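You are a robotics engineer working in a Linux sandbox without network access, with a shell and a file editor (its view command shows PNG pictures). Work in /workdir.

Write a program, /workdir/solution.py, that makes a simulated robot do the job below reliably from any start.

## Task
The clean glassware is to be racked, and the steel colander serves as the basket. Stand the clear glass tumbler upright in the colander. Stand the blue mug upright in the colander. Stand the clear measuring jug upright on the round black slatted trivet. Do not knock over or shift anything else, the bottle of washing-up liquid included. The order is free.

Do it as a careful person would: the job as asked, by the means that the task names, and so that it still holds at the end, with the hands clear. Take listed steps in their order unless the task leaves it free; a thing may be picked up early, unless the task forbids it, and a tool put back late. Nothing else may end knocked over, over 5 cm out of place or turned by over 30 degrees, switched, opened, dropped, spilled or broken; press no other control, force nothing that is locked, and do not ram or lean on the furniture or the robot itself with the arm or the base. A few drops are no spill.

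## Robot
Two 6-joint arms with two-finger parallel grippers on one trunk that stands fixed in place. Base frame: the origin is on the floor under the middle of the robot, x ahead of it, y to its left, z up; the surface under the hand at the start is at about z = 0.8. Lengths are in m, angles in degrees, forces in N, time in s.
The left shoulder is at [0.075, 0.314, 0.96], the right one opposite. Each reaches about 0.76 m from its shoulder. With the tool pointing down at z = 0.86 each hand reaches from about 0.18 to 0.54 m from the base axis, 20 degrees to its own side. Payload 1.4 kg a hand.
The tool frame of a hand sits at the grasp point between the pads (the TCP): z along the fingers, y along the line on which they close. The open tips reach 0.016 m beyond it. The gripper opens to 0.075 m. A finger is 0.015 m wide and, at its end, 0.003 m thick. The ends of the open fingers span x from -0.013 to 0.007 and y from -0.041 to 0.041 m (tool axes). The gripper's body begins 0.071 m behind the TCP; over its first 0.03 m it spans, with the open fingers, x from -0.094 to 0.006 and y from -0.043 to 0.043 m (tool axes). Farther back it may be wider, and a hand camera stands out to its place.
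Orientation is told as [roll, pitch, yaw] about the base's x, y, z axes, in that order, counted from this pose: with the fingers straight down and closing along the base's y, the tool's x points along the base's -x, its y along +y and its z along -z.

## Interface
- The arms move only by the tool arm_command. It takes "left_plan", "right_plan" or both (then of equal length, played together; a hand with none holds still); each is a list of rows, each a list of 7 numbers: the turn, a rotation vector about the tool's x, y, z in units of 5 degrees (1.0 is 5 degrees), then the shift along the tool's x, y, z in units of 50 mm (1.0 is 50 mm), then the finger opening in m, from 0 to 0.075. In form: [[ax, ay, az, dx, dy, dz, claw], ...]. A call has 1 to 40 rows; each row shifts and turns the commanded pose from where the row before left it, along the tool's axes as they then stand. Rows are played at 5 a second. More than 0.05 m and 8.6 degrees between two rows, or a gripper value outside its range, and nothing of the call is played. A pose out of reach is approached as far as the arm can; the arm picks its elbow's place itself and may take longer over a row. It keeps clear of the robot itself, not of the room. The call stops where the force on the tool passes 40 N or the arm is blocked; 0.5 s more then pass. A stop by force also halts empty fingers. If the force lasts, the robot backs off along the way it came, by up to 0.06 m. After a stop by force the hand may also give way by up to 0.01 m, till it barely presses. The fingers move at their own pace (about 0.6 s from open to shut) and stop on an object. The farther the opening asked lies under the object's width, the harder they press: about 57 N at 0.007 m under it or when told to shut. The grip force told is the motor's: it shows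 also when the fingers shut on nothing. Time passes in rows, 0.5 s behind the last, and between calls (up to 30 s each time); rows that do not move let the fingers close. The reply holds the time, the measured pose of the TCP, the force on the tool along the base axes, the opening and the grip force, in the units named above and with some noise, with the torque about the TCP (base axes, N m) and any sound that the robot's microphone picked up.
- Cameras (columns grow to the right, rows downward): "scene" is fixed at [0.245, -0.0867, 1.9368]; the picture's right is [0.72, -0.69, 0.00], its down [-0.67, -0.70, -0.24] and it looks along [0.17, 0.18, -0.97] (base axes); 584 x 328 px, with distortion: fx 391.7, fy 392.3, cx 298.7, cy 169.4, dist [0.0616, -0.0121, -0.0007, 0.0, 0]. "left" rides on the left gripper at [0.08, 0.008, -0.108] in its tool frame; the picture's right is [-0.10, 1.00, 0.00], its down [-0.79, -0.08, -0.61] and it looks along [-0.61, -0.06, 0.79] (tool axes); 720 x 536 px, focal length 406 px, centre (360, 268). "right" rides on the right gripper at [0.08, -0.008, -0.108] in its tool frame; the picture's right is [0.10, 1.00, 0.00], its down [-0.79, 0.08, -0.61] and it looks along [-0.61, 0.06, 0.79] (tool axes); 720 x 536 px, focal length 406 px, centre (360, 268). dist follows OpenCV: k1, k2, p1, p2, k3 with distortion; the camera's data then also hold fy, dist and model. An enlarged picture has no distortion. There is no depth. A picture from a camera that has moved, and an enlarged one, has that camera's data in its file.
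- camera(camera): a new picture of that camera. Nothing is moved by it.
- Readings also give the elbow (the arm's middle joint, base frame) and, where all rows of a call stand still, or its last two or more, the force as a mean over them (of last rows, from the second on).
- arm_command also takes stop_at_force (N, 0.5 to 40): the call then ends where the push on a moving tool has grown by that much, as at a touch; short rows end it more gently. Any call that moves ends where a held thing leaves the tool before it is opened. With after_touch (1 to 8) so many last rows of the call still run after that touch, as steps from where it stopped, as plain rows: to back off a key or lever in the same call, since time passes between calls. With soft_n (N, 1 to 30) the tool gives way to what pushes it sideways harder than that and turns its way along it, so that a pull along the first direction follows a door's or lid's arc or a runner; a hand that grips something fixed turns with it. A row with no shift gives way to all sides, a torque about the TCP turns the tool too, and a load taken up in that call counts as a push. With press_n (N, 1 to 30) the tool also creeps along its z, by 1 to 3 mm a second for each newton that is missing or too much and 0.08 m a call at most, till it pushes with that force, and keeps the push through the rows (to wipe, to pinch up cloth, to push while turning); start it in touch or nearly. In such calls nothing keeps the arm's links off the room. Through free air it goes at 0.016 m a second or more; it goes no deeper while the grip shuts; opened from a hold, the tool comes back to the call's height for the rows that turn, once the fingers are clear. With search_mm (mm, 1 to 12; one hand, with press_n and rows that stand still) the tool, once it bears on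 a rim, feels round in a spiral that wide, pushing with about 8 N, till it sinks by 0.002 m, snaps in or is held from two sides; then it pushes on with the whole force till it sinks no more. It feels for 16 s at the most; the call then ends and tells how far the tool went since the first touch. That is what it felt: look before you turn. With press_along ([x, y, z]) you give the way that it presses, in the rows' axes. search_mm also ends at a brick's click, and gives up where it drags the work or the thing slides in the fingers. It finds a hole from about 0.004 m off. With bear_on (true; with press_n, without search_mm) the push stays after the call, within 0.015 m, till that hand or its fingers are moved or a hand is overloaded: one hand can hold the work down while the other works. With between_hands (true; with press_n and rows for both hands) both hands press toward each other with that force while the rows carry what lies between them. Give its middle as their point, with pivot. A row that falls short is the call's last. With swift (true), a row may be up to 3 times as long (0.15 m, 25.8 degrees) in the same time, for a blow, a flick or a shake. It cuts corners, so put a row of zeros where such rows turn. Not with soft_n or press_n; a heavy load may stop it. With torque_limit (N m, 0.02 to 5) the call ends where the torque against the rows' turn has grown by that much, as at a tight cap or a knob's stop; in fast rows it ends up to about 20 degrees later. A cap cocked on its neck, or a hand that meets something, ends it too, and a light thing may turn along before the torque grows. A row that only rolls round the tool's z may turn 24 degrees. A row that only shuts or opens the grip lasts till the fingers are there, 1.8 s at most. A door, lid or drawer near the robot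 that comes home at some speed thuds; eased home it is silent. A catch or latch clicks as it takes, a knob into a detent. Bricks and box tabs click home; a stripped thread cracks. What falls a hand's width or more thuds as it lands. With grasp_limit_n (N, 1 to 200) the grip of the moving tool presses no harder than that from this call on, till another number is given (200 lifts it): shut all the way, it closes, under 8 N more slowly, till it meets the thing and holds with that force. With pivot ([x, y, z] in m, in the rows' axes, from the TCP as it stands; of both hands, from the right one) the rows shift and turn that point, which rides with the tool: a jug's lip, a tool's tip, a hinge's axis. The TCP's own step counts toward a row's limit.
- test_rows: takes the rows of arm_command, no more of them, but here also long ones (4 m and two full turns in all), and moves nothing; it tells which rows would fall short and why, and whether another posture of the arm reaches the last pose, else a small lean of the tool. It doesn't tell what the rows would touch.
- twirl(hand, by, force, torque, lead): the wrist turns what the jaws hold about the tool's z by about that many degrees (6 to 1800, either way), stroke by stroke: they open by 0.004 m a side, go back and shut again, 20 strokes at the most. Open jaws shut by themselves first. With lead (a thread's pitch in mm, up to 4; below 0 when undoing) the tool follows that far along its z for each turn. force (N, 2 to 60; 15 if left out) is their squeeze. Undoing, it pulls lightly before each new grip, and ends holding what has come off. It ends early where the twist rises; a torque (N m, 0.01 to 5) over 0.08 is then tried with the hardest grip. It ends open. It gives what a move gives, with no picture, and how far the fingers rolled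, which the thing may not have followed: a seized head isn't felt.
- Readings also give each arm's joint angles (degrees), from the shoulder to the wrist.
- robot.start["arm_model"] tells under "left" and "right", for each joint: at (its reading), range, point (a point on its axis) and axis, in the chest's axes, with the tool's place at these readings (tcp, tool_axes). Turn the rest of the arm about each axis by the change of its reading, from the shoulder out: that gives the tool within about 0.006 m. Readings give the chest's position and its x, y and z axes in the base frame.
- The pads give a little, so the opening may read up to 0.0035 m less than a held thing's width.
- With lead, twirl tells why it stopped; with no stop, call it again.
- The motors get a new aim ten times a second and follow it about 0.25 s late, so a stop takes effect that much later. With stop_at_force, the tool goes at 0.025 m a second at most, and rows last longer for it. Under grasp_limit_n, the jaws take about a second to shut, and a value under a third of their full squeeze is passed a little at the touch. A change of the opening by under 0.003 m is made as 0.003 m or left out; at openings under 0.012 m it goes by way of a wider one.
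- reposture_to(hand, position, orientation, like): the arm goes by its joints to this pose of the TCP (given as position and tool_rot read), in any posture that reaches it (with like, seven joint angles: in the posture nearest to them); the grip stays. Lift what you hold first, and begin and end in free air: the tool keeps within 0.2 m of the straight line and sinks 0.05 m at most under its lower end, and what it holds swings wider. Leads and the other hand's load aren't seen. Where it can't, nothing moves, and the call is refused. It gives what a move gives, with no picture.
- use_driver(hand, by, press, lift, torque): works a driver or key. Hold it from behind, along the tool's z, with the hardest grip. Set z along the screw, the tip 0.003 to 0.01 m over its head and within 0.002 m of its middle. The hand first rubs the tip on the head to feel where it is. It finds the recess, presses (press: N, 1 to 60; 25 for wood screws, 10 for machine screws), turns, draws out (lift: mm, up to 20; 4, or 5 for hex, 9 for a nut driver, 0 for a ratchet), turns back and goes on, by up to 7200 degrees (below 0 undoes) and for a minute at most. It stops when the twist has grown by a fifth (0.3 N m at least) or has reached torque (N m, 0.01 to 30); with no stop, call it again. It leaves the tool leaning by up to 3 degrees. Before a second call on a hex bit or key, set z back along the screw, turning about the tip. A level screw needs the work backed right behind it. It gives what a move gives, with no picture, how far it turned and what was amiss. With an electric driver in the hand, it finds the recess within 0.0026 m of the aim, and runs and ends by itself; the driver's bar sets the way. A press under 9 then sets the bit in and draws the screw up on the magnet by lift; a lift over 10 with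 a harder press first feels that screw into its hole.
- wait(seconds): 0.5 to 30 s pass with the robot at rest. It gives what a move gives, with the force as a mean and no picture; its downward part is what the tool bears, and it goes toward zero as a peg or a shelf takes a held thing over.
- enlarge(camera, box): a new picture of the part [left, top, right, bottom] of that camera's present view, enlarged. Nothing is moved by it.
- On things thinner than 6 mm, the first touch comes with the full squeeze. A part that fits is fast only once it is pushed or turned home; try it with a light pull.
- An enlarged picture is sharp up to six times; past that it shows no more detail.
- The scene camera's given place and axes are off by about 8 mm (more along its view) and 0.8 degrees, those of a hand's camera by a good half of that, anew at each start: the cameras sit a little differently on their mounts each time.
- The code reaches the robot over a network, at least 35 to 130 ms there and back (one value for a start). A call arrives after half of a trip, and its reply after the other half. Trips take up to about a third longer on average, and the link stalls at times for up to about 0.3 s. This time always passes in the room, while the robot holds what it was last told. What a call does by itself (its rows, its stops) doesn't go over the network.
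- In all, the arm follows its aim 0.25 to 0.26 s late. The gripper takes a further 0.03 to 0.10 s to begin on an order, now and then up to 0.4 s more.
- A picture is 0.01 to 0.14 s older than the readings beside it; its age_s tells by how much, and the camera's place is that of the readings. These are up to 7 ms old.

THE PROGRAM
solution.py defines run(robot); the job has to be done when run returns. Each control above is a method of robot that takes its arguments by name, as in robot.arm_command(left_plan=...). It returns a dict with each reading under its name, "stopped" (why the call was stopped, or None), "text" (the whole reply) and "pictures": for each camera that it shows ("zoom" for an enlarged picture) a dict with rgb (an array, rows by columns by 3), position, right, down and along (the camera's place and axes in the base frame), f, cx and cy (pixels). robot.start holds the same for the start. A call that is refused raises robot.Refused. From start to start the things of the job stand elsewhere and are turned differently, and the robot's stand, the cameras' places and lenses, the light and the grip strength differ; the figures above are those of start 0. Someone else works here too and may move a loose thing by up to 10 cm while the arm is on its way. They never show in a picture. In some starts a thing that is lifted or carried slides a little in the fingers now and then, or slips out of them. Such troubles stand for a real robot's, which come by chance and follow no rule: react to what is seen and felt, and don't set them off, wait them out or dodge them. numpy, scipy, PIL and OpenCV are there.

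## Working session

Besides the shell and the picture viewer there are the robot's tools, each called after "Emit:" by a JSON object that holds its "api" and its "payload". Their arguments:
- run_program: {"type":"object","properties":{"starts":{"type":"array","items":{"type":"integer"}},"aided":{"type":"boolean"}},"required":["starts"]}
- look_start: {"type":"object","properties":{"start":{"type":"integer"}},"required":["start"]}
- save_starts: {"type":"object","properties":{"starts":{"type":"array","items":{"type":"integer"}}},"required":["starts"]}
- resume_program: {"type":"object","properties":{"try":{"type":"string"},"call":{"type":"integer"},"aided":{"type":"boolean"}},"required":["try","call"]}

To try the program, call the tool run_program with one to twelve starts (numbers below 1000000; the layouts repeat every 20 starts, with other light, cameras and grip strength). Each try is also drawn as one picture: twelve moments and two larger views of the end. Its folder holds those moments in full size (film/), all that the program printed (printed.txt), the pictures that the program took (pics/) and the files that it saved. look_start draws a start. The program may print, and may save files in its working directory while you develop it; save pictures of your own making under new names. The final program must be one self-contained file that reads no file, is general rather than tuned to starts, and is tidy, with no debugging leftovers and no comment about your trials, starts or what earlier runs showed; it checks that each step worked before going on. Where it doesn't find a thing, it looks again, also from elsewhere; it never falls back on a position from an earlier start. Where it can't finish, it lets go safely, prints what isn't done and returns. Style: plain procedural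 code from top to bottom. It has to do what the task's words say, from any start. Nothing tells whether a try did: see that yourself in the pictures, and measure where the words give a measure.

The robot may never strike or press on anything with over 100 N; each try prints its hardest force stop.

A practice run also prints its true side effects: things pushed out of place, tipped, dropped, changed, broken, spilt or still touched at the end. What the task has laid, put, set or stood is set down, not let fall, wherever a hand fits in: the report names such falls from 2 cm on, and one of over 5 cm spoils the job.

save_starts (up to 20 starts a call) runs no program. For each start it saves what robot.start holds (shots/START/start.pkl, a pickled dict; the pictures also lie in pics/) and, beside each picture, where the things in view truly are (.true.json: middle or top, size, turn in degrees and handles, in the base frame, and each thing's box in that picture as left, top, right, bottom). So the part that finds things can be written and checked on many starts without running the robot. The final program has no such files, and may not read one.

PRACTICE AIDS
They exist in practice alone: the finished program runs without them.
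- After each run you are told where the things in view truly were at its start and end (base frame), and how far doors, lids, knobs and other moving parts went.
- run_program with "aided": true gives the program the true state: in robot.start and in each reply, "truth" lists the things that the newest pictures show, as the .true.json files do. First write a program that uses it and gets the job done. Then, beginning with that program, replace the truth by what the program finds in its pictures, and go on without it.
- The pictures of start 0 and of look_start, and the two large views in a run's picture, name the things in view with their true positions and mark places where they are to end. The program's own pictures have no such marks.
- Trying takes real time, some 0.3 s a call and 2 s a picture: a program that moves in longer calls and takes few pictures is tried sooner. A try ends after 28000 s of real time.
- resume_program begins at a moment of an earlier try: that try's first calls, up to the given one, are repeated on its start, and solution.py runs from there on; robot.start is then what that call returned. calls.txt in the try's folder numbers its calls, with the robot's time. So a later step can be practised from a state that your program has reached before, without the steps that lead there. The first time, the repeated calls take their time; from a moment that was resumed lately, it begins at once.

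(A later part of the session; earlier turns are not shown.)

Emit:
{"api": "run_program", "payload": {"starts": [60,62,65,67,71,78,79,81,89,93,95,96], "aided": true}}

```text
start 60: the simulator could not run this start; take another

start 62: the program ran to its end; ended at 569 s after 293 calls; force stops 0; side effects: jug tipped; jug is still touched; jug was dropped, not set down; picture: runs/016_start62/film.png
truly, at the start (base frame, m): tumbler middle [0.468, 0.367, 0.846], turned 149.0 degrees; colander middle [0.5, 0.0, 0.862], turned -90.0 degrees; mug middle [0.478, 0.231, 0.847], turned 84.0 degrees; measuring jug middle [0.462, -0.268, 0.872], turned 89.0 degrees; trivet middle [0.72, -0.13, 0.809], turned -90.0 degrees; washing-up liquid middle [0.888, 0.032, 0.912], turned 56.0 degrees; top counter unit drawer middle [0.56, 0.555, 0.684], slid to 0.0 (shut 0.0, open 0.475); cup of peas middle [0.63, -0.29, 0.838], turned -90.0 degrees; right burner knob middle [0.639, 0.382, 0.851], turned to 0.0 degrees (shut 0.0, open 160.0); left burner knob middle [0.639, 0.75, 0.851], turned to 0.0 degrees (shut 0.0, open 160.0); second counter unit drawer middle [0.56, 0.555, 0.562], slid to 0.0 (shut 0.0, open 0.475)
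truly, at the end (base frame, m): tumbler middle [0.495, 0.03, 0.872], turned 87.0 degrees; colander middle [0.503, 0.0, 0.862], turned -92.0 degrees; mug middle [0.534, -0.038, 0.891], turned 9.0 degrees; measuring jug middle [0.259, -0.352, 0.852], turned -169.0 degrees; trivet middle [0.72, -0.13, 0.809], turned -90.0 degrees; washing-up liquid middle [0.888, 0.032, 0.912], turned 56.0 degrees
truly, parts that move: top counter unit drawer slides from 0 (shut) to 475 (open) mm: 0 at the start, 0 to 0 on the way, 0 at the end; right burner knob turns from 0 (shut) to 160 (open) degrees: 0 at the start, 0 to 0 on the way, 0 at the end; left burner knob turns from 0 (shut) to 160 (open) degrees: 0 at the start, 0 to 0 on the way, 0 at the end; second counter unit drawer slides from 0 (shut) to 475 (open) mm: 0 at the start, 0 to 0 on the way, 0 at the end
Setback: the jug has been moved
Setback: stopped in row 10 (right hand): the held thing left the tool; the commanded pose is now the measured one
Setback: the jug has been moved
Setback: the jug has been moved
Setback: the jug has been moved
Setback: the jug has been moved
Setback: the arm fell short
right hand: the mug came down on something too high
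Not done: the jug is not seen standing at the trivet.
END jug off 0.498 z 0.779 tilt 40; mug off 0.043 z 0.844 tilt 4; tumbler off 0.031 z 0.826 tilt 7; m-t 0.074

start 65: the program ran to its end; ended at 243 s after 179 calls; force stops 0; side effects: none; picture: runs/016_start65/film.png
truly, at the start (base frame, m): tumbler middle [0.521, 0.272, 0.846], turned 168.0 degrees; colander middle [0.486, 0.048, 0.862], turned 171.0 degrees; mug middle [0.412, 0.432, 0.847], turned 152.0 degrees; measuring jug middle [0.48, -0.272, 0.872], turned -65.0 degrees; trivet middle [0.77, -0.08, 0.809], turned -90.0 degrees; washing-up liquid middle [0.932, 0.057, 0.912], turned 107.0 degrees; top counter unit drawer middle [0.61, 0.605, 0.684], slid to 0.0 (shut 0.0, open 0.475); cup of peas middle [0.68, -0.24, 0.838], turned -90.0 degrees; right burner knob middle [0.689, 0.432, 0.851], turned to 0.0 degrees (shut 0.0, open 160.0); second counter unit drawer middle [0.61, 0.605, 0.562], slid to 0.0 (shut 0.0, open 0.475)
truly, at the end (base frame, m): tumbler middle [0.474, 0.095, 0.895], turned 157.0 degrees; colander middle [0.486, 0.048, 0.862], turned 171.0 degrees; mug middle [0.509, 0.027, 0.87], turned 15.0 degrees; measuring jug middle [0.768, -0.088, 0.89], turned -162.0 degrees; trivet middle [0.77, -0.08, 0.809], turned -90.0 degrees; washing-up liquid middle [0.932, 0.057, 0.912], turned 107.0 degrees
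truly, parts that move: top counter unit drawer slides from 0 (shut) to 475 (open) mm: 0 at the start, 0 to 0 on the way, 0 at the end; right burner knob turns from 0 (shut) to 160 (open) degrees: 0 at the start, 0 to 0 on the way, 0 at the end; second counter unit drawer slides from 0 (shut) to 475 (open) mm: 0 at the start, 0 to 0 on the way, 0 at the end; dial turns from 0 (shut) to 355 (open) degrees: 0 at the start, 0 to 0 on the way, 0 at the end; left burner knob turns from 0 (shut) to 160 (open) degrees: 0 at the start, 0 to 0 on the way, 0 at the end
Setback: stopped in row 6 (left hand): the held thing left the tool; the commanded pose is now the measured one
END jug off 0.012 z 0.818 tilt 0; mug off 0.026 z 0.823 tilt 3; tumbler off 0.049 z 0.849 tilt 2; m-t 0.075

start 67: the program ran to its end; ended at 173 s after 128 calls; force stops 0; side effects: none; picture: runs/016_start67/film.png
truly, at the start (base frame, m): tumbler middle [0.511, 0.447, 0.846], turned 116.0 degrees; colander middle [0.5, 0.1, 0.862], turned -90.0 degrees; mug middle [0.352, 0.395, 0.847], turned -105.0 degrees; measuring jug middle [0.457, -0.158, 0.872], turned 166.0 degrees; trivet middle [0.72, -0.03, 0.809], turned -90.0 degrees; washing-up liquid middle [0.874, 0.139, 0.912], turned -166.0 degrees; cup of peas middle [0.63, -0.19, 0.838], turned -90.0 degrees; cup of sweetcorn middle [0.755, -0.235, 0.838], turned -90.0 degrees; top counter unit drawer middle [0.56, 0.655, 0.684], slid to 0.0 (shut 0.0, open 0.475); right burner knob middle [0.639, 0.482, 0.851], turned to 0.0 degrees (shut 0.0, open 160.0); second counter unit drawer middle [0.56, 0.655, 0.562], slid to 0.0 (shut 0.0, open 0.475)
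truly, at the end (base frame, m): tumbler middle [0.493, 0.145, 0.892], turned 92.0 degrees; colander middle [0.5, 0.1, 0.862], turned -90.0 degrees; mug middle [0.495, 0.061, 0.871], turned -140.0 degrees; measuring jug middle [0.714, -0.035, 0.89], turned -144.0 degrees; trivet middle [0.72, -0.03, 0.809], turned -90.0 degrees; washing-up liquid middle [0.874, 0.139, 0.912], turned -166.0 degrees
truly, parts that move: top counter unit drawer slides from 0 (shut) to 475 (open) mm: 0 at the start, 0 to 0 on the way, 0 at the end; right burner knob turns from 0 (shut) to 160 (open) degrees: 0 at the start, 0 to 0 on the way, 0 at the end; second counter unit drawer slides from 0 (shut) to 475 (open) mm: 0 at the start, 0 to 0 on the way, 0 at the end; dial turns from 0 (shut) to 355 (open) degrees: 0 at the start, 0 to 0 on the way, 0 at the end; left burner knob turns from 0 (shut) to 160 (open) degrees: 0 at the start, 0 to 0 on the way, 0 at the end
END jug off 0.007 z 0.818 tilt 0; mug off 0.028 z 0.824 tilt 4; tumbler off 0.046 z 0.846 tilt 3; m-t 0.074

start 71: the program ran to its end; ended at 288 s after 209 calls; force stops 0; side effects: none; picture: runs/016_start71/film.png
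truly, at the start (base frame, m): tumbler middle [0.577, 0.397, 0.846], turned 160.0 degrees; colander middle [0.52, 0.183, 0.862], turned -178.0 degrees; mug middle [0.439, 0.465, 0.847], turned 51.0 degrees; measuring jug middle [0.44, -0.17, 0.872], turned 40.0 degrees; trivet middle [0.786, -0.029, 0.809], turned 84.0 degrees; washing-up liquid middle [0.762, 0.132, 0.912], turned 29.0 degrees; cup of peas middle [0.68, -0.19, 0.838], turned -90.0 degrees; top counter unit drawer middle [0.61, 0.655, 0.684], slid to 0.0 (shut 0.0, open 0.475)
truly, at the end (base frame, m): tumbler middle [0.511, 0.229, 0.894], turned 134.0 degrees; colander middle [0.52, 0.183, 0.862], turned -178.0 degrees; mug middle [0.542, 0.154, 0.871], turned -5.0 degrees; measuring jug middle [0.773, -0.035, 0.89], turned -158.0 degrees; trivet middle [0.786, -0.029, 0.809], turned 84.0 degrees; washing-up liquid middle [0.762, 0.132, 0.912], turned 29.0 degrees
truly, parts that move: top counter unit drawer slides from 0 (shut) to 475 (open) mm: 0 at the start, 0 to 0 on the way, 0 at the end; dial turns from 0 (shut) to 355 (open) degrees: 0 at the start, 0 to 0 on the way, 0 at the end; right burner knob turns from 0 (shut) to 160 (open) degrees: 0 at the start, 0 to 0 on the way, 0 at the end; second counter unit drawer slides from 0 (shut) to 475 (open) mm: 0 at the start, 0 to 0 on the way, 0 at the end; left burner knob turns from 0 (shut) to 160 (open) degrees: 0 at the start, 0 to 0 on the way, 0 at the end
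Setback: the jug has been moved
END jug off 0.001 z 0.818 tilt 0; mug off 0.028 z 0.824 tilt 4; tumbler off 0.047 z 0.848 tilt 3; m-t 0.074

start 78: the program ran to its end; ended at 328 s after 226 calls; force stops 0; side effects: none; picture: runs/016_start78/film.png
truly, at the start (base frame, m): tumbler middle [0.528, 0.341, 0.846], turned 117.0 degrees; colander middle [0.486, -0.033, 0.862], turned 179.0 degrees; mug middle [0.495, 0.177, 0.847], turned 89.0 degrees; measuring jug middle [0.458, -0.284, 0.872], turned -29.0 degrees; trivet middle [0.753, -0.105, 0.809], turned 0.0 degrees; washing-up liquid middle [0.732, 0.037, 0.912], turned -23.0 degrees; cup of peas middle [0.68, -0.29, 0.838], turned -90.0 degrees; top counter unit drawer middle [0.61, 0.555, 0.684], slid to 0.0 (shut 0.0, open 0.475); right burner knob middle [0.689, 0.382, 0.851], turned to 0.0 degrees (shut 0.0, open 160.0); second counter unit drawer middle [0.61, 0.555, 0.562], slid to 0.0 (shut 0.0, open 0.475); cup of sweetcorn middle [0.805, -0.335, 0.838], turned -90.0 degrees
truly, at the end (base frame, m): tumbler middle [0.48, 0.013, 0.893], turned 77.0 degrees; colander middle [0.486, -0.033, 0.862], turned 179.0 degrees; mug middle [0.469, -0.06, 0.871], turned 178.0 degrees; measuring jug middle [0.749, -0.12, 0.89], turned -137.0 degrees; trivet middle [0.753, -0.105, 0.809], turned 0.0 degrees; washing-up liquid middle [0.732, 0.037, 0.912], turned -23.0 degrees
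truly, parts that move: top counter unit drawer slides from 0 (shut) to 475 (open) mm: 0 at the start, 0 to 0 on the way, 0 at the end; right burner knob turns from 0 (shut) to 160 (open) degrees: 0 at the start, 0 to 0 on the way, 0 at the end; second counter unit drawer slides from 0 (shut) to 475 (open) mm: 0 at the start, 0 to 0 on the way, 0 at the end; dial turns from 0 (shut) to 355 (open) degrees: 0 at the start, 0 to 0 on the way, 0 at the end
Setback: stopped in row 6 (right hand): the held thing left the tool; the commanded pose is now the measured one
Setback: stopped in row 5 (left hand): the held thing left the tool; the commanded pose is now the measured one
END jug off 0.008 z 0.818 tilt 0; mug off 0.028 z 0.824 tilt 4; tumbler off 0.046 z 0.847 tilt 1; m-t 0.074

start 79: the program ran to its end; ended at 254 s after 190 calls; force stops 0; side effects: none; picture: runs/016_start79/film.png
truly, at the start (base frame, m): tumbler middle [0.544, 0.24, 0.846], turned 84.0 degrees; colander middle [0.5, 0.0, 0.862], turned -90.0 degrees; mug middle [0.428, 0.244, 0.847], turned 177.0 degrees; measuring jug middle [0.4, -0.338, 0.872], turned -40.0 degrees; trivet middle [0.72, -0.13, 0.809], turned -90.0 degrees; washing-up liquid middle [0.855, 0.03, 0.912], turned -100.0 degrees; cup of peas middle [0.63, -0.29, 0.838], turned -90.0 degrees; cup of sweetcorn middle [0.755, -0.335, 0.838], turned -90.0 degrees; right burner knob middle [0.639, 0.382, 0.851], turned to 0.0 degrees (shut 0.0, open 160.0); top counter unit drawer middle [0.56, 0.555, 0.684], slid to 0.0 (shut 0.0, open 0.475)
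truly, at the end (base frame, m): tumbler middle [0.504, 0.044, 0.891], turned 70.0 degrees; colander middle [0.5, 0.0, 0.862], turned -90.0 degrees; mug middle [0.48, -0.027, 0.872], turned 173.0 degrees; measuring jug middle [0.715, -0.144, 0.89], turned -141.0 degrees; trivet middle [0.72, -0.13, 0.809], turned -90.0 degrees; washing-up liquid middle [0.855, 0.03, 0.912], turned -100.0 degrees
truly, parts that move: right burner knob turns from 0 (shut) to 160 (open) degrees: 0 at the start, 0 to 0 on the way, 0 at the end; top counter unit drawer slides from 0 (shut) to 475 (open) mm: 0 at the start, 0 to 0 on the way, 0 at the end; dial turns from 0 (shut) to 355 (open) degrees: 0 at the start, 0 to 0 on the way, 0 at the end; second counter unit drawer slides from 0 (shut) to 475 (open) mm: 0 at the start, 0 to 0 on the way, 0 at the end
END jug off 0.008 z 0.818 tilt 0; mug off 0.029 z 0.825 tilt 6; tumbler off 0.044 z 0.845 tilt 2; m-t 0.073

start 81: the program ran to its end; ended at 290 s after 216 calls; force stops 0; side effects: none; picture: runs/016_start81/film.png
truly, at the start (base frame, m): tumbler middle [0.425, 0.37, 0.846], turned 112.0 degrees; colander middle [0.404, 0.14, 0.862], turned -2.0 degrees; mug middle [0.3, 0.445, 0.847], turned 107.0 degrees; measuring jug middle [0.392, -0.195, 0.872], turned -58.0 degrees; trivet middle [0.684, -0.025, 0.809], turned 1.0 degrees; washing-up liquid middle [0.728, 0.157, 0.912], turned -178.0 degrees; cup of peas middle [0.58, -0.19, 0.838], turned -90.0 degrees; cup of sweetcorn middle [0.705, -0.235, 0.838], turned -90.0 degrees; top counter unit drawer middle [0.51, 0.655, 0.684], slid to 0.0 (shut 0.0, open 0.475); right burner knob middle [0.589, 0.482, 0.851], turned to 0.0 degrees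 (shut 0.0, open 160.0); left burner knob middle [0.589, 0.85, 0.851], turned to 0.0 degrees (shut 0.0, open 160.0); second counter unit drawer middle [0.51, 0.655, 0.562], slid to 0.0 (shut 0.0, open 0.475); pot lid middle [0.915, -0.18, 0.824], turned -90.0 degrees
truly, at the end (base frame, m): tumbler middle [0.399, 0.186, 0.893], turned 36.0 degrees; colander middle [0.404, 0.14, 0.862], turned -2.0 degrees; mug middle [0.411, 0.126, 0.873], turned 53.0 degrees; measuring jug middle [0.674, -0.028, 0.89], turned -152.0 degrees; trivet middle [0.684, -0.025, 0.809], turned 1.0 degrees; washing-up liquid middle [0.728, 0.157, 0.912], turned -178.0 degrees
truly, parts that move: top counter unit drawer slides from 0 (shut) to 475 (open) mm: 0 at the start, 0 to 0 on the way, 0 at the end; right burner knob turns from 0 (shut) to 160 (open) degrees: 0 at the start, 0 to 0 on the way, 0 at the end; left burner knob turns from 0 (shut) to 160 (open) degrees: 0 at the start, 0 to 0 on the way, 0 at the end; second counter unit drawer slides from 0 (shut) to 475 (open) mm: 0 at the start, 0 to 0 on the way, 0 at the end; dial turns from 0 (shut) to 355 (open) degrees: 0 at the start, 0 to 0 on the way, 0 at the end
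Setback: stopped in row 5 (left hand): the held thing left the tool; the commanded pose is now the measured one
left hand: the mug has slipped out
Setback: the fingers met something on their way in
Setback: stopped in row 5 (left hand): the held thing left the tool; the commanded pose is now the measured one
END jug off 0.005 z 0.818 tilt 0; mug off 0.030 z 0.826 tilt 4; tumbler off 0.046 z 0.847 tilt 2; m-t 0.075

start 89: the program ran to its end; ended at 216 s after 158 calls; force stops 0; side effects: none; picture: runs/016_start89/film.png
truly, at the start (base frame, m): tumbler middle [0.472, 0.282, 0.846], turned -98.0 degrees; colander middle [0.5, 0.05, 0.862], turned -90.0 degrees; mug middle [0.45, 0.411, 0.847], turned 65.0 degrees; measuring jug middle [0.416, -0.221, 0.872], turned -30.0 degrees; trivet middle [0.725, -0.058, 0.809], turned -93.0 degrees; washing-up liquid middle [0.817, 0.107, 0.912], turned 107.0 degrees; cup of peas middle [0.63, -0.24, 0.838], turned -90.0 degrees; top counter unit drawer middle [0.56, 0.605, 0.684], slid to 0.0 (shut 0.0, open 0.475); right burner knob middle [0.639, 0.432, 0.851], turned to 0.0 degrees (shut 0.0, open 160.0); cup of sweetcorn middle [0.755, -0.285, 0.838], turned -90.0 degrees; left burner knob middle [0.639, 0.8, 0.851], turned to 0.0 degrees (shut 0.0, open 160.0); second counter unit drawer middle [0.56, 0.605, 0.562], slid to 0.0 (shut 0.0, open 0.475)
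truly, at the end (base frame, m): tumbler middle [0.477, 0.089, 0.893], turned -123.0 degrees; colander middle [0.5, 0.05, 0.862], turned -90.0 degrees; mug middle [0.533, 0.026, 0.871], turned 1.0 degrees; measuring jug middle [0.713, -0.077, 0.89], turned -132.0 degrees; trivet middle [0.725, -0.058, 0.809], turned -93.0 degrees; washing-up liquid middle [0.817, 0.107, 0.912], turned 107.0 degrees
truly, parts that move: top counter unit drawer slides from 0 (shut) to 475 (open) mm: 0 at the start, 0 to 0 on the way, 0 at the end; right burner knob turns from 0 (shut) to 160 (open) degrees: 0 at the start, 0 to 0 on the way, 0 at the end; left burner knob turns from 0 (shut) to 160 (open) degrees: 0 at the start, 0 to 0 on the way, 0 at the end; second counter unit drawer slides from 0 (shut) to 475 (open) mm: 0 at the start, 0 to 0 on the way, 0 at the end; dial turns from 0 (shut) to 355 (open) degrees: 0 at the start, 0 to 0 on the way, 0 at the end
END jug off 0.009 z 0.818 tilt 0; mug off 0.028 z 0.824 tilt 5; tumbler off 0.045 z 0.847 tilt 1; m-t 0.073

start 93: the program ran to its end; ended at 210 s after 162 calls; force stops 0; side effects: none; picture: runs/016_start93/film.png
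truly, at the start (base frame, m): tumbler middle [0.511, 0.413, 0.846], turned -39.0 degrees; colander middle [0.5, 0.1, 0.862], turned -90.0 degrees; mug middle [0.372, 0.421, 0.847], turned 167.0 degrees; measuring jug middle [0.428, -0.178, 0.872], turned 168.0 degrees; trivet middle [0.72, -0.03, 0.809], turned -90.0 degrees; washing-up liquid middle [0.664, 0.115, 0.912], turned 82.0 degrees; cup of peas middle [0.63, -0.19, 0.838], turned -90.0 degrees; top counter unit drawer middle [0.56, 0.655, 0.684], slid to 0.0 (shut 0.0, open 0.475); right burner knob middle [0.639, 0.482, 0.851], turned to 0.0 degrees (shut 0.0, open 160.0); second counter unit drawer middle [0.56, 0.655, 0.562], slid to 0.0 (shut 0.0, open 0.475)
truly, at the end (base frame, m): tumbler middle [0.487, 0.144, 0.893], turned -64.0 degrees; colander middle [0.5, 0.1, 0.862], turned -90.0 degrees; mug middle [0.491, 0.076, 0.872], turned 172.0 degrees; measuring jug middle [0.716, -0.039, 0.89], turned -141.0 degrees; trivet middle [0.72, -0.03, 0.809], turned -90.0 degrees; washing-up liquid middle [0.664, 0.115, 0.912], turned 82.0 degrees
truly, parts that move: top counter unit drawer slides from 0 (shut) to 475 (open) mm: 0 at the start, 0 to 0 on the way, 0 at the end; right burner knob turns from 0 (shut) to 160 (open) degrees: 0 at the start, 0 to 0 on the way, 0 at the end; second counter unit drawer slides from 0 (shut) to 475 (open) mm: 0 at the start, 0 to 0 on the way, 0 at the end; dial turns from 0 (shut) to 355 (open) degrees: 0 at the start, 0 to 0 on the way, 0 at the end
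Setback: the jug has been moved
Setback: stopped in row 7 (left hand): the held thing left the tool; the commanded pose is now the measured one
END jug off 0.007 z 0.818 tilt 0; mug off 0.028 z 0.825 tilt 4; tumbler off 0.046 z 0.847 tilt 1; m-t 0.074

start 95: the program ran to its end; ended at 180 s after 133 calls; force stops 0; side effects: none; picture: runs/016_start95/film.png
truly, at the start (base frame, m): tumbler middle [0.545, 0.269, 0.846], turned -93.0 degrees; colander middle [0.5, 0.05, 0.862], turned -90.0 degrees; mug middle [0.38, 0.318, 0.847], turned -71.0 degrees; measuring jug middle [0.476, -0.245, 0.872], turned 178.0 degrees; trivet middle [0.72, -0.08, 0.809], turned -90.0 degrees; washing-up liquid middle [0.783, 0.085, 0.912], turned -69.0 degrees; top counter unit drawer middle [0.56, 0.605, 0.684], slid to 0.0 (shut 0.0, open 0.475); cup of peas middle [0.63, -0.24, 0.838], turned -90.0 degrees; second counter unit drawer middle [0.56, 0.605, 0.562], slid to 0.0 (shut 0.0, open 0.475); left burner knob middle [0.639, 0.8, 0.851], turned to 0.0 degrees (shut 0.0, open 160.0)
truly, at the end (base frame, m): tumbler middle [0.483, 0.097, 0.895], turned -104.0 degrees; colander middle [0.499, 0.052, 0.862], turned -91.0 degrees; mug middle [0.506, 0.011, 0.871], turned -111.0 degrees; measuring jug middle [0.721, -0.086, 0.89], turned -148.0 degrees; trivet middle [0.72, -0.08, 0.809], turned -90.0 degrees; washing-up liquid middle [0.783, 0.085, 0.912], turned -69.0 degrees
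truly, parts that move: top counter unit drawer slides from 0 (shut) to 475 (open) mm: 0 at the start, 0 to 0 on the way, 0 at the end; second counter unit drawer slides from 0 (shut) to 475 (open) mm: 0 at the start, 0 to 0 on the way, 0 at the end; left burner knob turns from 0 (shut) to 160 (open) degrees: 0 at the start, 0 to 0 on the way, 0 at the end; dial turns from 0 (shut) to 355 (open) degrees: 0 at the start, 0 to 0 on the way, 0 at the end; right burner knob turns from 0 (shut) to 160 (open) degrees: 0 at the start, 0 to 0 on the way, 0 at the end
END jug off 0.013 z 0.818 tilt 0; mug off 0.027 z 0.824 tilt 3; tumbler off 0.048 z 0.849 tilt 3; m-t 0.074

start 96: the program ran to its end; ended at 177 s after 128 calls; force stops 0; side effects: none; picture: runs/016_start96/film.png
truly, at the start (base frame, m): tumbler middle [0.508, 0.263, 0.846], turned -101.0 degrees; colander middle [0.5, 0.05, 0.862], turned -90.0 degrees; mug middle [0.471, 0.403, 0.847], turned 65.0 degrees; measuring jug middle [0.389, -0.217, 0.872], turned 137.0 degrees; trivet middle [0.739, -0.074, 0.809], turned -177.0 degrees; washing-up liquid middle [0.791, 0.082, 0.912], turned 26.0 degrees; cup of peas middle [0.63, -0.24, 0.838], turned -90.0 degrees; cup of sweetcorn middle [0.755, -0.285, 0.838], turned -90.0 degrees; right burner knob middle [0.639, 0.432, 0.851], turned to 0.0 degrees (shut 0.0, open 160.0); wooden spatula middle [0.81, 0.2, 0.806], turned -2.0 degrees
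truly, at the end (base frame, m): tumbler middle [0.495, 0.094, 0.892], turned -136.0 degrees; colander middle [0.5, 0.05, 0.862], turned -90.0 degrees; mug middle [0.526, 0.018, 0.871], turned -11.0 degrees; measuring jug middle [0.735, -0.073, 0.89], turned -143.0 degrees; trivet middle [0.739, -0.074, 0.809], turned -177.0 degrees; washing-up liquid middle [0.791, 0.082, 0.912], turned 26.0 degrees
truly, parts that move: right burner knob turns from 0 (shut) to 160 (open) degrees: 0 at the start, 0 to 0 on the way, 0 at the end; dial turns from 0 (shut) to 355 (open) degrees: 0 at the start, 0 to 0 on the way, 0 at the end; left burner knob turns from 0 (shut) to 160 (open) degrees: 0 at the start, 0 to 0 on the way, 0 at the end
END jug off 0.012 z 0.818 tilt 0; mug off 0.029 z 0.824 tilt 7; tumbler off 0.044 z 0.846 tilt 2; m-t 0.073
```

```bash
cd /workdir; ls; wc -l src/*; cat build.sh; ls runs | tail -15
```

```text
build.sh
dev
pics
runs
shots
solution.py
src
start0
  135 src/a_head.py
  155 src/b_see.py
  142 src/c_arm.py
  190 src/d_find.py
  410 src/e_job.py
 1032 total
#!/bin/sh
cd /workdir; cat src/[a-e]_*.py > solution.py
[ "$1" = dev ] && cat dev/wrap.py >> solution.py
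python3 -c "import ast;ast.parse(open('/workdir/solution.py').read())"
015_start0
015_start12
015_start3
015_start6
016_start62
016_start65
016_start67
016_start71
016_start78
016_start79
016_start81
016_start89
016_start93
016_start95
016_start96
```

```bash
cd /workdir; cat src/a_head.py src/c_arm.py
```

```text
"""Stand the measuring jug on the trivet, and the mug and the tumbler in the colander.

Things are found by matching their known outlines to the edges in a picture: first in the
scene camera, then from close by in a hand camera. A thing's place is the middle of its rim.
Lengths are in metres and angles in degrees.
"""
from functools import partial
from itertools import product

import cv2
import numpy as np
from scipy.spatial.transform import Rotation

UP = np.array([0.0, 0.0, 1.0])
COUNTER = 0.8

# The things: radius of the rim, height, and radius with the handles.
RADIUS = {"colander": 0.117, "trivet": 0.09, "mug": 0.038, "jug": 0.059, "tumbler": 0.039}
HEIGHT = {"colander": 0.125, "trivet": 0.018, "mug": 0.095, "jug": 0.145, "tumbler": 0.092}
GIRTH = {"colander": 0.15, "trivet": 0.09, "mug": 0.077, "jug": 0.101, "tumbler": 0.04}
FOOT_RADIUS = {"mug": 0.0365, "jug": 0.05, "tumbler": 0.035}
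# The colander's inside: its depth, and its radius at some heights from the rim.
COLANDER_DEPTH = 0.103
BOWL = (-COLANDER_DEPTH, -0.05, 0.0), (0.055, 0.095, 0.108)
# How well its outline must match for a thing to count as seen.
LEAST_SCORE = {"colander": 0.55, "trivet": 0.55, "mug": 0.7, "jug": 0.42, "tumbler": 0.48}
# Where each thing belongs, and about how high over the counter its foot stands there.
HOME = {"jug": "trivet", "mug": "colander", "tumbler": "colander"}
RAISED = {"jug": 0.018, "mug": 0.022, "tumbler": 0.052}

# The arms: foot of the first joint, link lengths, and the tool's axes with the fingers down.
MOUNT = {"left": np.array([0.06, 0.3, 0.96]), "right": np.array([0.06, -0.3, 0.96])}
TRUNK_FRONT, TRUNK_TOP = 0.195, 0.885
SHOULDER, UPPER_ARM, FOREARM, WRIST = 0.02, 0.264, 0.2522, 0.074
FOREARM_BEND, WRIST_TO_TCP = 13.75, np.array([0.044, 0.0, 0.1663])
LEANS = np.array(sorted(np.arange(-50, 90, 0.5), key=abs))
FINGERS_DOWN = np.diag([-1.0, 1.0, -1.0])
# A finger is a flat wedge with one edge along the tool's z: its angle, and its point if it were sharp.
WEDGE, WEDGE_POINT = 45, np.array([0.007, 0.0, 0.028])
# Balls (tool x, y, z, radius) that stand for the fingers, the gripper's body, the wrist and the camera.
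HAND_BALLS = np.array([[0, 0.022, 0.008, 0.008], [0, -0.022, 0.008, 0.008],
                       [-0.012, 0.03, -0.025, 0.016], [-0.012, -0.03, -0.025, 0.016],
                       [-0.012, 0.03, -0.06, 0.021], [-0.012, -0.03, -0.06, 0.021],
                       [-0.075, 0.03, -0.065, 0.021], [-0.075, -0.03, -0.065, 0.021],
                       [-0.044, 0, -0.115, 0.032], [-0.044, 0, -0.17, 0.045],
                       [0.04, 0, -0.117, 0.012], [0.085, 0, -0.116, 0.02]])

TRAVEL_HEIGHT = 1.07
# The fingers go into a vessel till they are this wide at its rim.
PINCH_SPAN = {"jug": 0.055, "mug": 0.046, "tumbler": 0.048}
# Squeeze in N: gentle on a wall, and all there is on the jug's handle, where the weight has leverage.
WALL_SQUEEZE = {"jug": 22, "mug": 14, "tumbler": 14}
HANDLE_SQUEEZE = 200
# The openings that go with a hold on each part; the bar is the handle's, taken across its thin side.
WIDTHS = {"wall": (0.002, 0.017), "handle": (0.014, 0.03), "bar": (0.004, 0.024)}
UPRIGHT = 12
TRIES = 7


class Setback(Exception):
    """A step did not work as planned."""


# ---------------------------------------------------------------- geometry

def unit(angle):
    return np.array([np.cos(np.radians(angle)), np.sin(np.radians(angle)), 0.0])


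def bearing(vector):
    return np.degrees(np.arctan2(vector[1], vector[0]))


def wrap(angle):
    return (angle + 180) % 360 - 180


def at_height(point, z):
    return np.array([point[0], point[1], z])


def apart(a, b):
    """Level distance between points."""
    return np.linalg.norm((a - b)[..., :2], axis=-1)


def turn(vector):
    return Rotation.from_rotvec(vector, degrees=True).as_matrix()


def slant(axis):
    return np.degrees(np.arccos(np.clip(axis[2], -1, 1)))


def tipped_to(axis):
    """The shortest turn from straight up to the axis."""
    return turn(slant(axis) * unit(bearing(axis) + 90))


def frame_of(thing):
    """A thing's own axes: z out of its mouth, x toward its handle."""
    return tipped_to(thing["axis"]) @ turn(thing["yaw"] * UP)


def thing_at(place, frame):
    return {"place": place, "axis": frame[:, 2], "yaw": bearing(tipped_to(frame[:, 2]).T @ frame[:, 0])}


def middle(name, thing):
    return thing["place"] - HEIGHT[name] / 2 * thing["axis"]


def top(name, thing):
    return thing["place"][2] + RADIUS[name] * np.hypot(*thing["axis"][:2])


def swung(thing, rotation, pivot):
    """A thing turned about a point."""
    return {**thing, **thing_at(pivot + rotation @ (thing["place"] - pivot), rotation @ frame_of(thing))}


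def upended(name, thing):
    """A vessel with its mouth where its foot was."""
    return swung(thing, turn(180 * frame_of(thing)[:, 0]), middle(name, thing))


def tool_axes(angles):
    return Rotation.from_euler("xyz", angles, degrees=True).as_matrix() @ FINGERS_DOWN


def facing(heading, tilt):
    """Tool axes with the fingers swung out from straight down toward the heading."""
    return tool_axes([0, -tilt, heading])


# ---------------------------------------------------------------- moving an arm

def outward(arm, place):
    return bearing(place - MOUNT[arm["hand"]])


def wrist_angles(arm, place, axes):
    """How far the fingers are swung inward, swung aside and rolled at a pose."""
    base = outward(arm, place - axes @ WRIST_TO_TCP)
    return Rotation.from_matrix(turn(-base * UP) @ axes @ FINGERS_DOWN).as_euler("YXZ", degrees=True)


def joints(arm, place, axes):
    """The elbow's bend and the wrist's nod, for one orientation or several at one place."""
    wrist, along = place - axes @ WRIST_TO_TCP - MOUNT[arm["hand"]], axes[..., 2]
    radius = np.hypot(wrist[..., 0], wrist[..., 1])
    pitch = np.arctan2((along * wrist)[..., :2].sum(-1) / radius, along[..., 2]) % (2 * np.pi)
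    ahead, high = radius - SHOULDER - WRIST * np.sin(pitch), wrist[..., 2] - WRIST * np.cos(pitch)
    stretch = (ahead ** 2 + high ** 2 - UPPER_ARM ** 2 - FOREARM ** 2) / (2 * UPPER_ARM * FOREARM)
    elbow = np.arccos(np.clip(stretch, -1, 1))
    shoulder = np.arctan2(ahead, high) - np.arctan2(FOREARM * np.sin(elbow), UPPER_ARM + FOREARM * np.cos(elbow))
    return np.degrees([elbow, pitch - shoulder - elbow])


def lean_into_reach(arm, place, angles):
    """The least swing of the fingers, outward or inward, that brings a place into reach, and the tool's axes then."""
    axes = Rotation.from_euler("YXZ", angles - LEANS[:, None] * [1, 0, 0], degrees=True).as_matrix() @ FINGERS_DOWN
    aside = np.degrees(np.arcsin(np.clip(axes[0, 1] @ WRIST_TO_TCP / apart(place, MOUNT[arm["hand"]]), -1, 1)))
    axes = turn((outward(arm, place) - aside) * UP) @ axes
    elbow, nod = joints(arm, place, axes)
    camera_room = np.linalg.norm(place + axes @ HAND_BALLS[-1, :3] - MOUNT[arm["hand"]], axis=1)
    good = np.flatnonzero((elbow > 18) & (elbow < 159) & (abs(nod - FOREARM_BEND) < 85) & (camera_room > 0.1))
    if not len(good) or abs(angles[1]) > 84 or abs(angles[2]) > 116:
        return np.inf, None
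    return abs(LEANS[good[0]]), axes[good[0]]


def clearance(pose, obstacles):
    """How near the hand comes to the counter, to the robot's trunk or to any of the things."""
    balls = pose[0] + HAND_BALLS[:, :3] @ pose[1].T
    gaps = np.minimum(balls[:, 2] - COUNTER, np.maximum(balls[:, 0] - TRUNK_FRONT, balls[:, 2] - TRUNK_TOP))
    for name, thing in obstacles.items():
        off, above = apart(balls, middle(name, thing)), balls[:, 2] - top(name, thing)
        beside = off - (GIRTH[name] if slant(thing["axis"]) < 45 else max(GIRTH[name], 0.65 * HEIGHT[name]))
        if name == "colander":
            beside = np.maximum(beside, np.interp(above, *BOWL) - off)
        gaps = np.minimum(gaps, np.maximum(beside, above))
    return (gaps - HAND_BALLS[:, 3]).min()


def awkwardness(arm, pose, obstacles):
    """A cost for a hand pose that is twisted, hard to reach or close to other things."""
    angles = wrist_angles(arm, *pose)
    twist = max(abs(angles[2]), 1.4 * abs(angles[1]))
    lean = lean_into_reach(arm, pose[0], angles)[0]
    return twist + 10 * max(0, twist - 100) + 8 * lean + 4000 * max(0, 0.025 - clearance(pose, obstacles))


def take_readings(arm, reply):
    hand = arm["hand"]
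    arm["place"] = np.array(reply[hand + "_position"])
    arm["axes"] = tool_axes(reply[hand + "_tool_rot"])
    arm["width"] = reply[hand + "_width"]


def new_arm(robot, hand):
    """An arm's state. The skew turns true directions into those that its motors tell."""
    arm = {"hand": hand, "opening": 0.075, "skew": np.eye(3), "held": None}
    take_readings(arm, robot.start)
    arm["aim"] = arm["place"], arm["axes"]
    return arm


def true_axes(arm):
    return arm["skew"].T @ arm["axes"]


def polar(arm, place):
    """A place as bearing, distance and height from the arm's foot."""
    return np.array([outward(arm, place), apart(place, MOUNT[arm["hand"]]), place[2]])


def rows_to(arm, place, axes, step):
    """Rows that take the arm's aim straight to a near pose; more of them where the elbow would whip."""
    start, frame = arm["aim"]
    spin = Rotation.from_matrix(frame.T @ axes).as_rotvec(degrees=True)
    bend = abs(joints(arm, place, axes) - joints(arm, start, frame))[0]
    count = int(max(np.linalg.norm(place - start) / 0.049, np.linalg.norm(spin) / 8.5, bend / (250 * step))) + 1
    shifts = [(frame @ turn(spin * i / count)).T @ (place - start) / count for i in range(count)]
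    arm["aim"] = place, axes
    return [(spin / count / 5).tolist() + (shift / 0.05).tolist() + [arm["opening"]] for shift in shifts]


def go(robot, arm, way, step=0.04, opening=None, **options):
    """Move through the poses of the way, at most one step a row, leaning where the reach asks for it."""
    if opening is not None:
        arm["opening"] = opening
    planned, rows = dict(arm), []
    for goal, frame in way:
        start, angles = planned["aim"][0], wrist_angles(arm, *planned["aim"])
        spin = wrist_angles(arm, goal, arm["skew"] @ frame) - angles
        length = max(np.linalg.norm(goal - start), 0.005 * np.linalg.norm(spin))
        for part in np.linspace(0, 1, int(length / step) + 2)[1:]:
            out, distance, height = (1 - part) * polar(arm, start) + part * polar(arm, goal)
            place = at_height(MOUNT[arm["hand"]] + distance * unit(out), height)
            axes = lean_into_reach(arm, place, angles + part * spin)[1]
            if axes is None:
                raise Setback("the way is out of reach")
            rows += rows_to(planned, place, axes, step)
    rows.append([0, 0, 0, 0, 0, 0, arm["opening"]])
    for i in range(0, len(rows), 40):
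        reply = robot.arm_command(**{arm["hand"] + "_plan": rows[i:i + 40]}, **options)
        take_readings(arm, reply)
        if reply["stopped"] or "out of reach" in reply["text"]:
            arm["aim"] = arm["place"], arm["axes"]
            raise Setback(reply["stopped"] or "the arm fell short")
    arm["aim"] = planned["aim"]


def made_up(arm, pose, most):
    """A pose that was just aimed at, overshot by as much as the soft arm lags behind it."""
    place, axes = pose
    lag = arm["skew"].T @ arm["aim"][1] @ true_axes(arm).T
    return place + np.clip(place - arm["place"], -most, most), lag @ axes


def travel(robot, arm, pose, step=0.04, opening=None):
    """Go up, across above everything on the counter, and down to a pose."""
    way = [(at_height(pose[0], TRAVEL_HEIGHT), pose[1]), pose]
    if arm["place"][2] < TRAVEL_HEIGHT - 0.03:
        way.insert(0, (at_height(arm["place"], TRAVEL_HEIGHT - 0.02), true_axes(arm)))
    go(robot, arm, way, step, opening)


def park(robot, arm):
    """Take the hand to its own side, clear of the counter and of the scene camera's view."""
    heading = 70 if arm["hand"] == "left" else -70
    place = at_height(MOUNT[arm["hand"]] + 0.27 * unit(heading), TRAVEL_HEIGHT)
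    if np.linalg.norm(arm["place"] - place) > 0.03:
        travel(robot, arm, (place, facing(heading, 15)))
```

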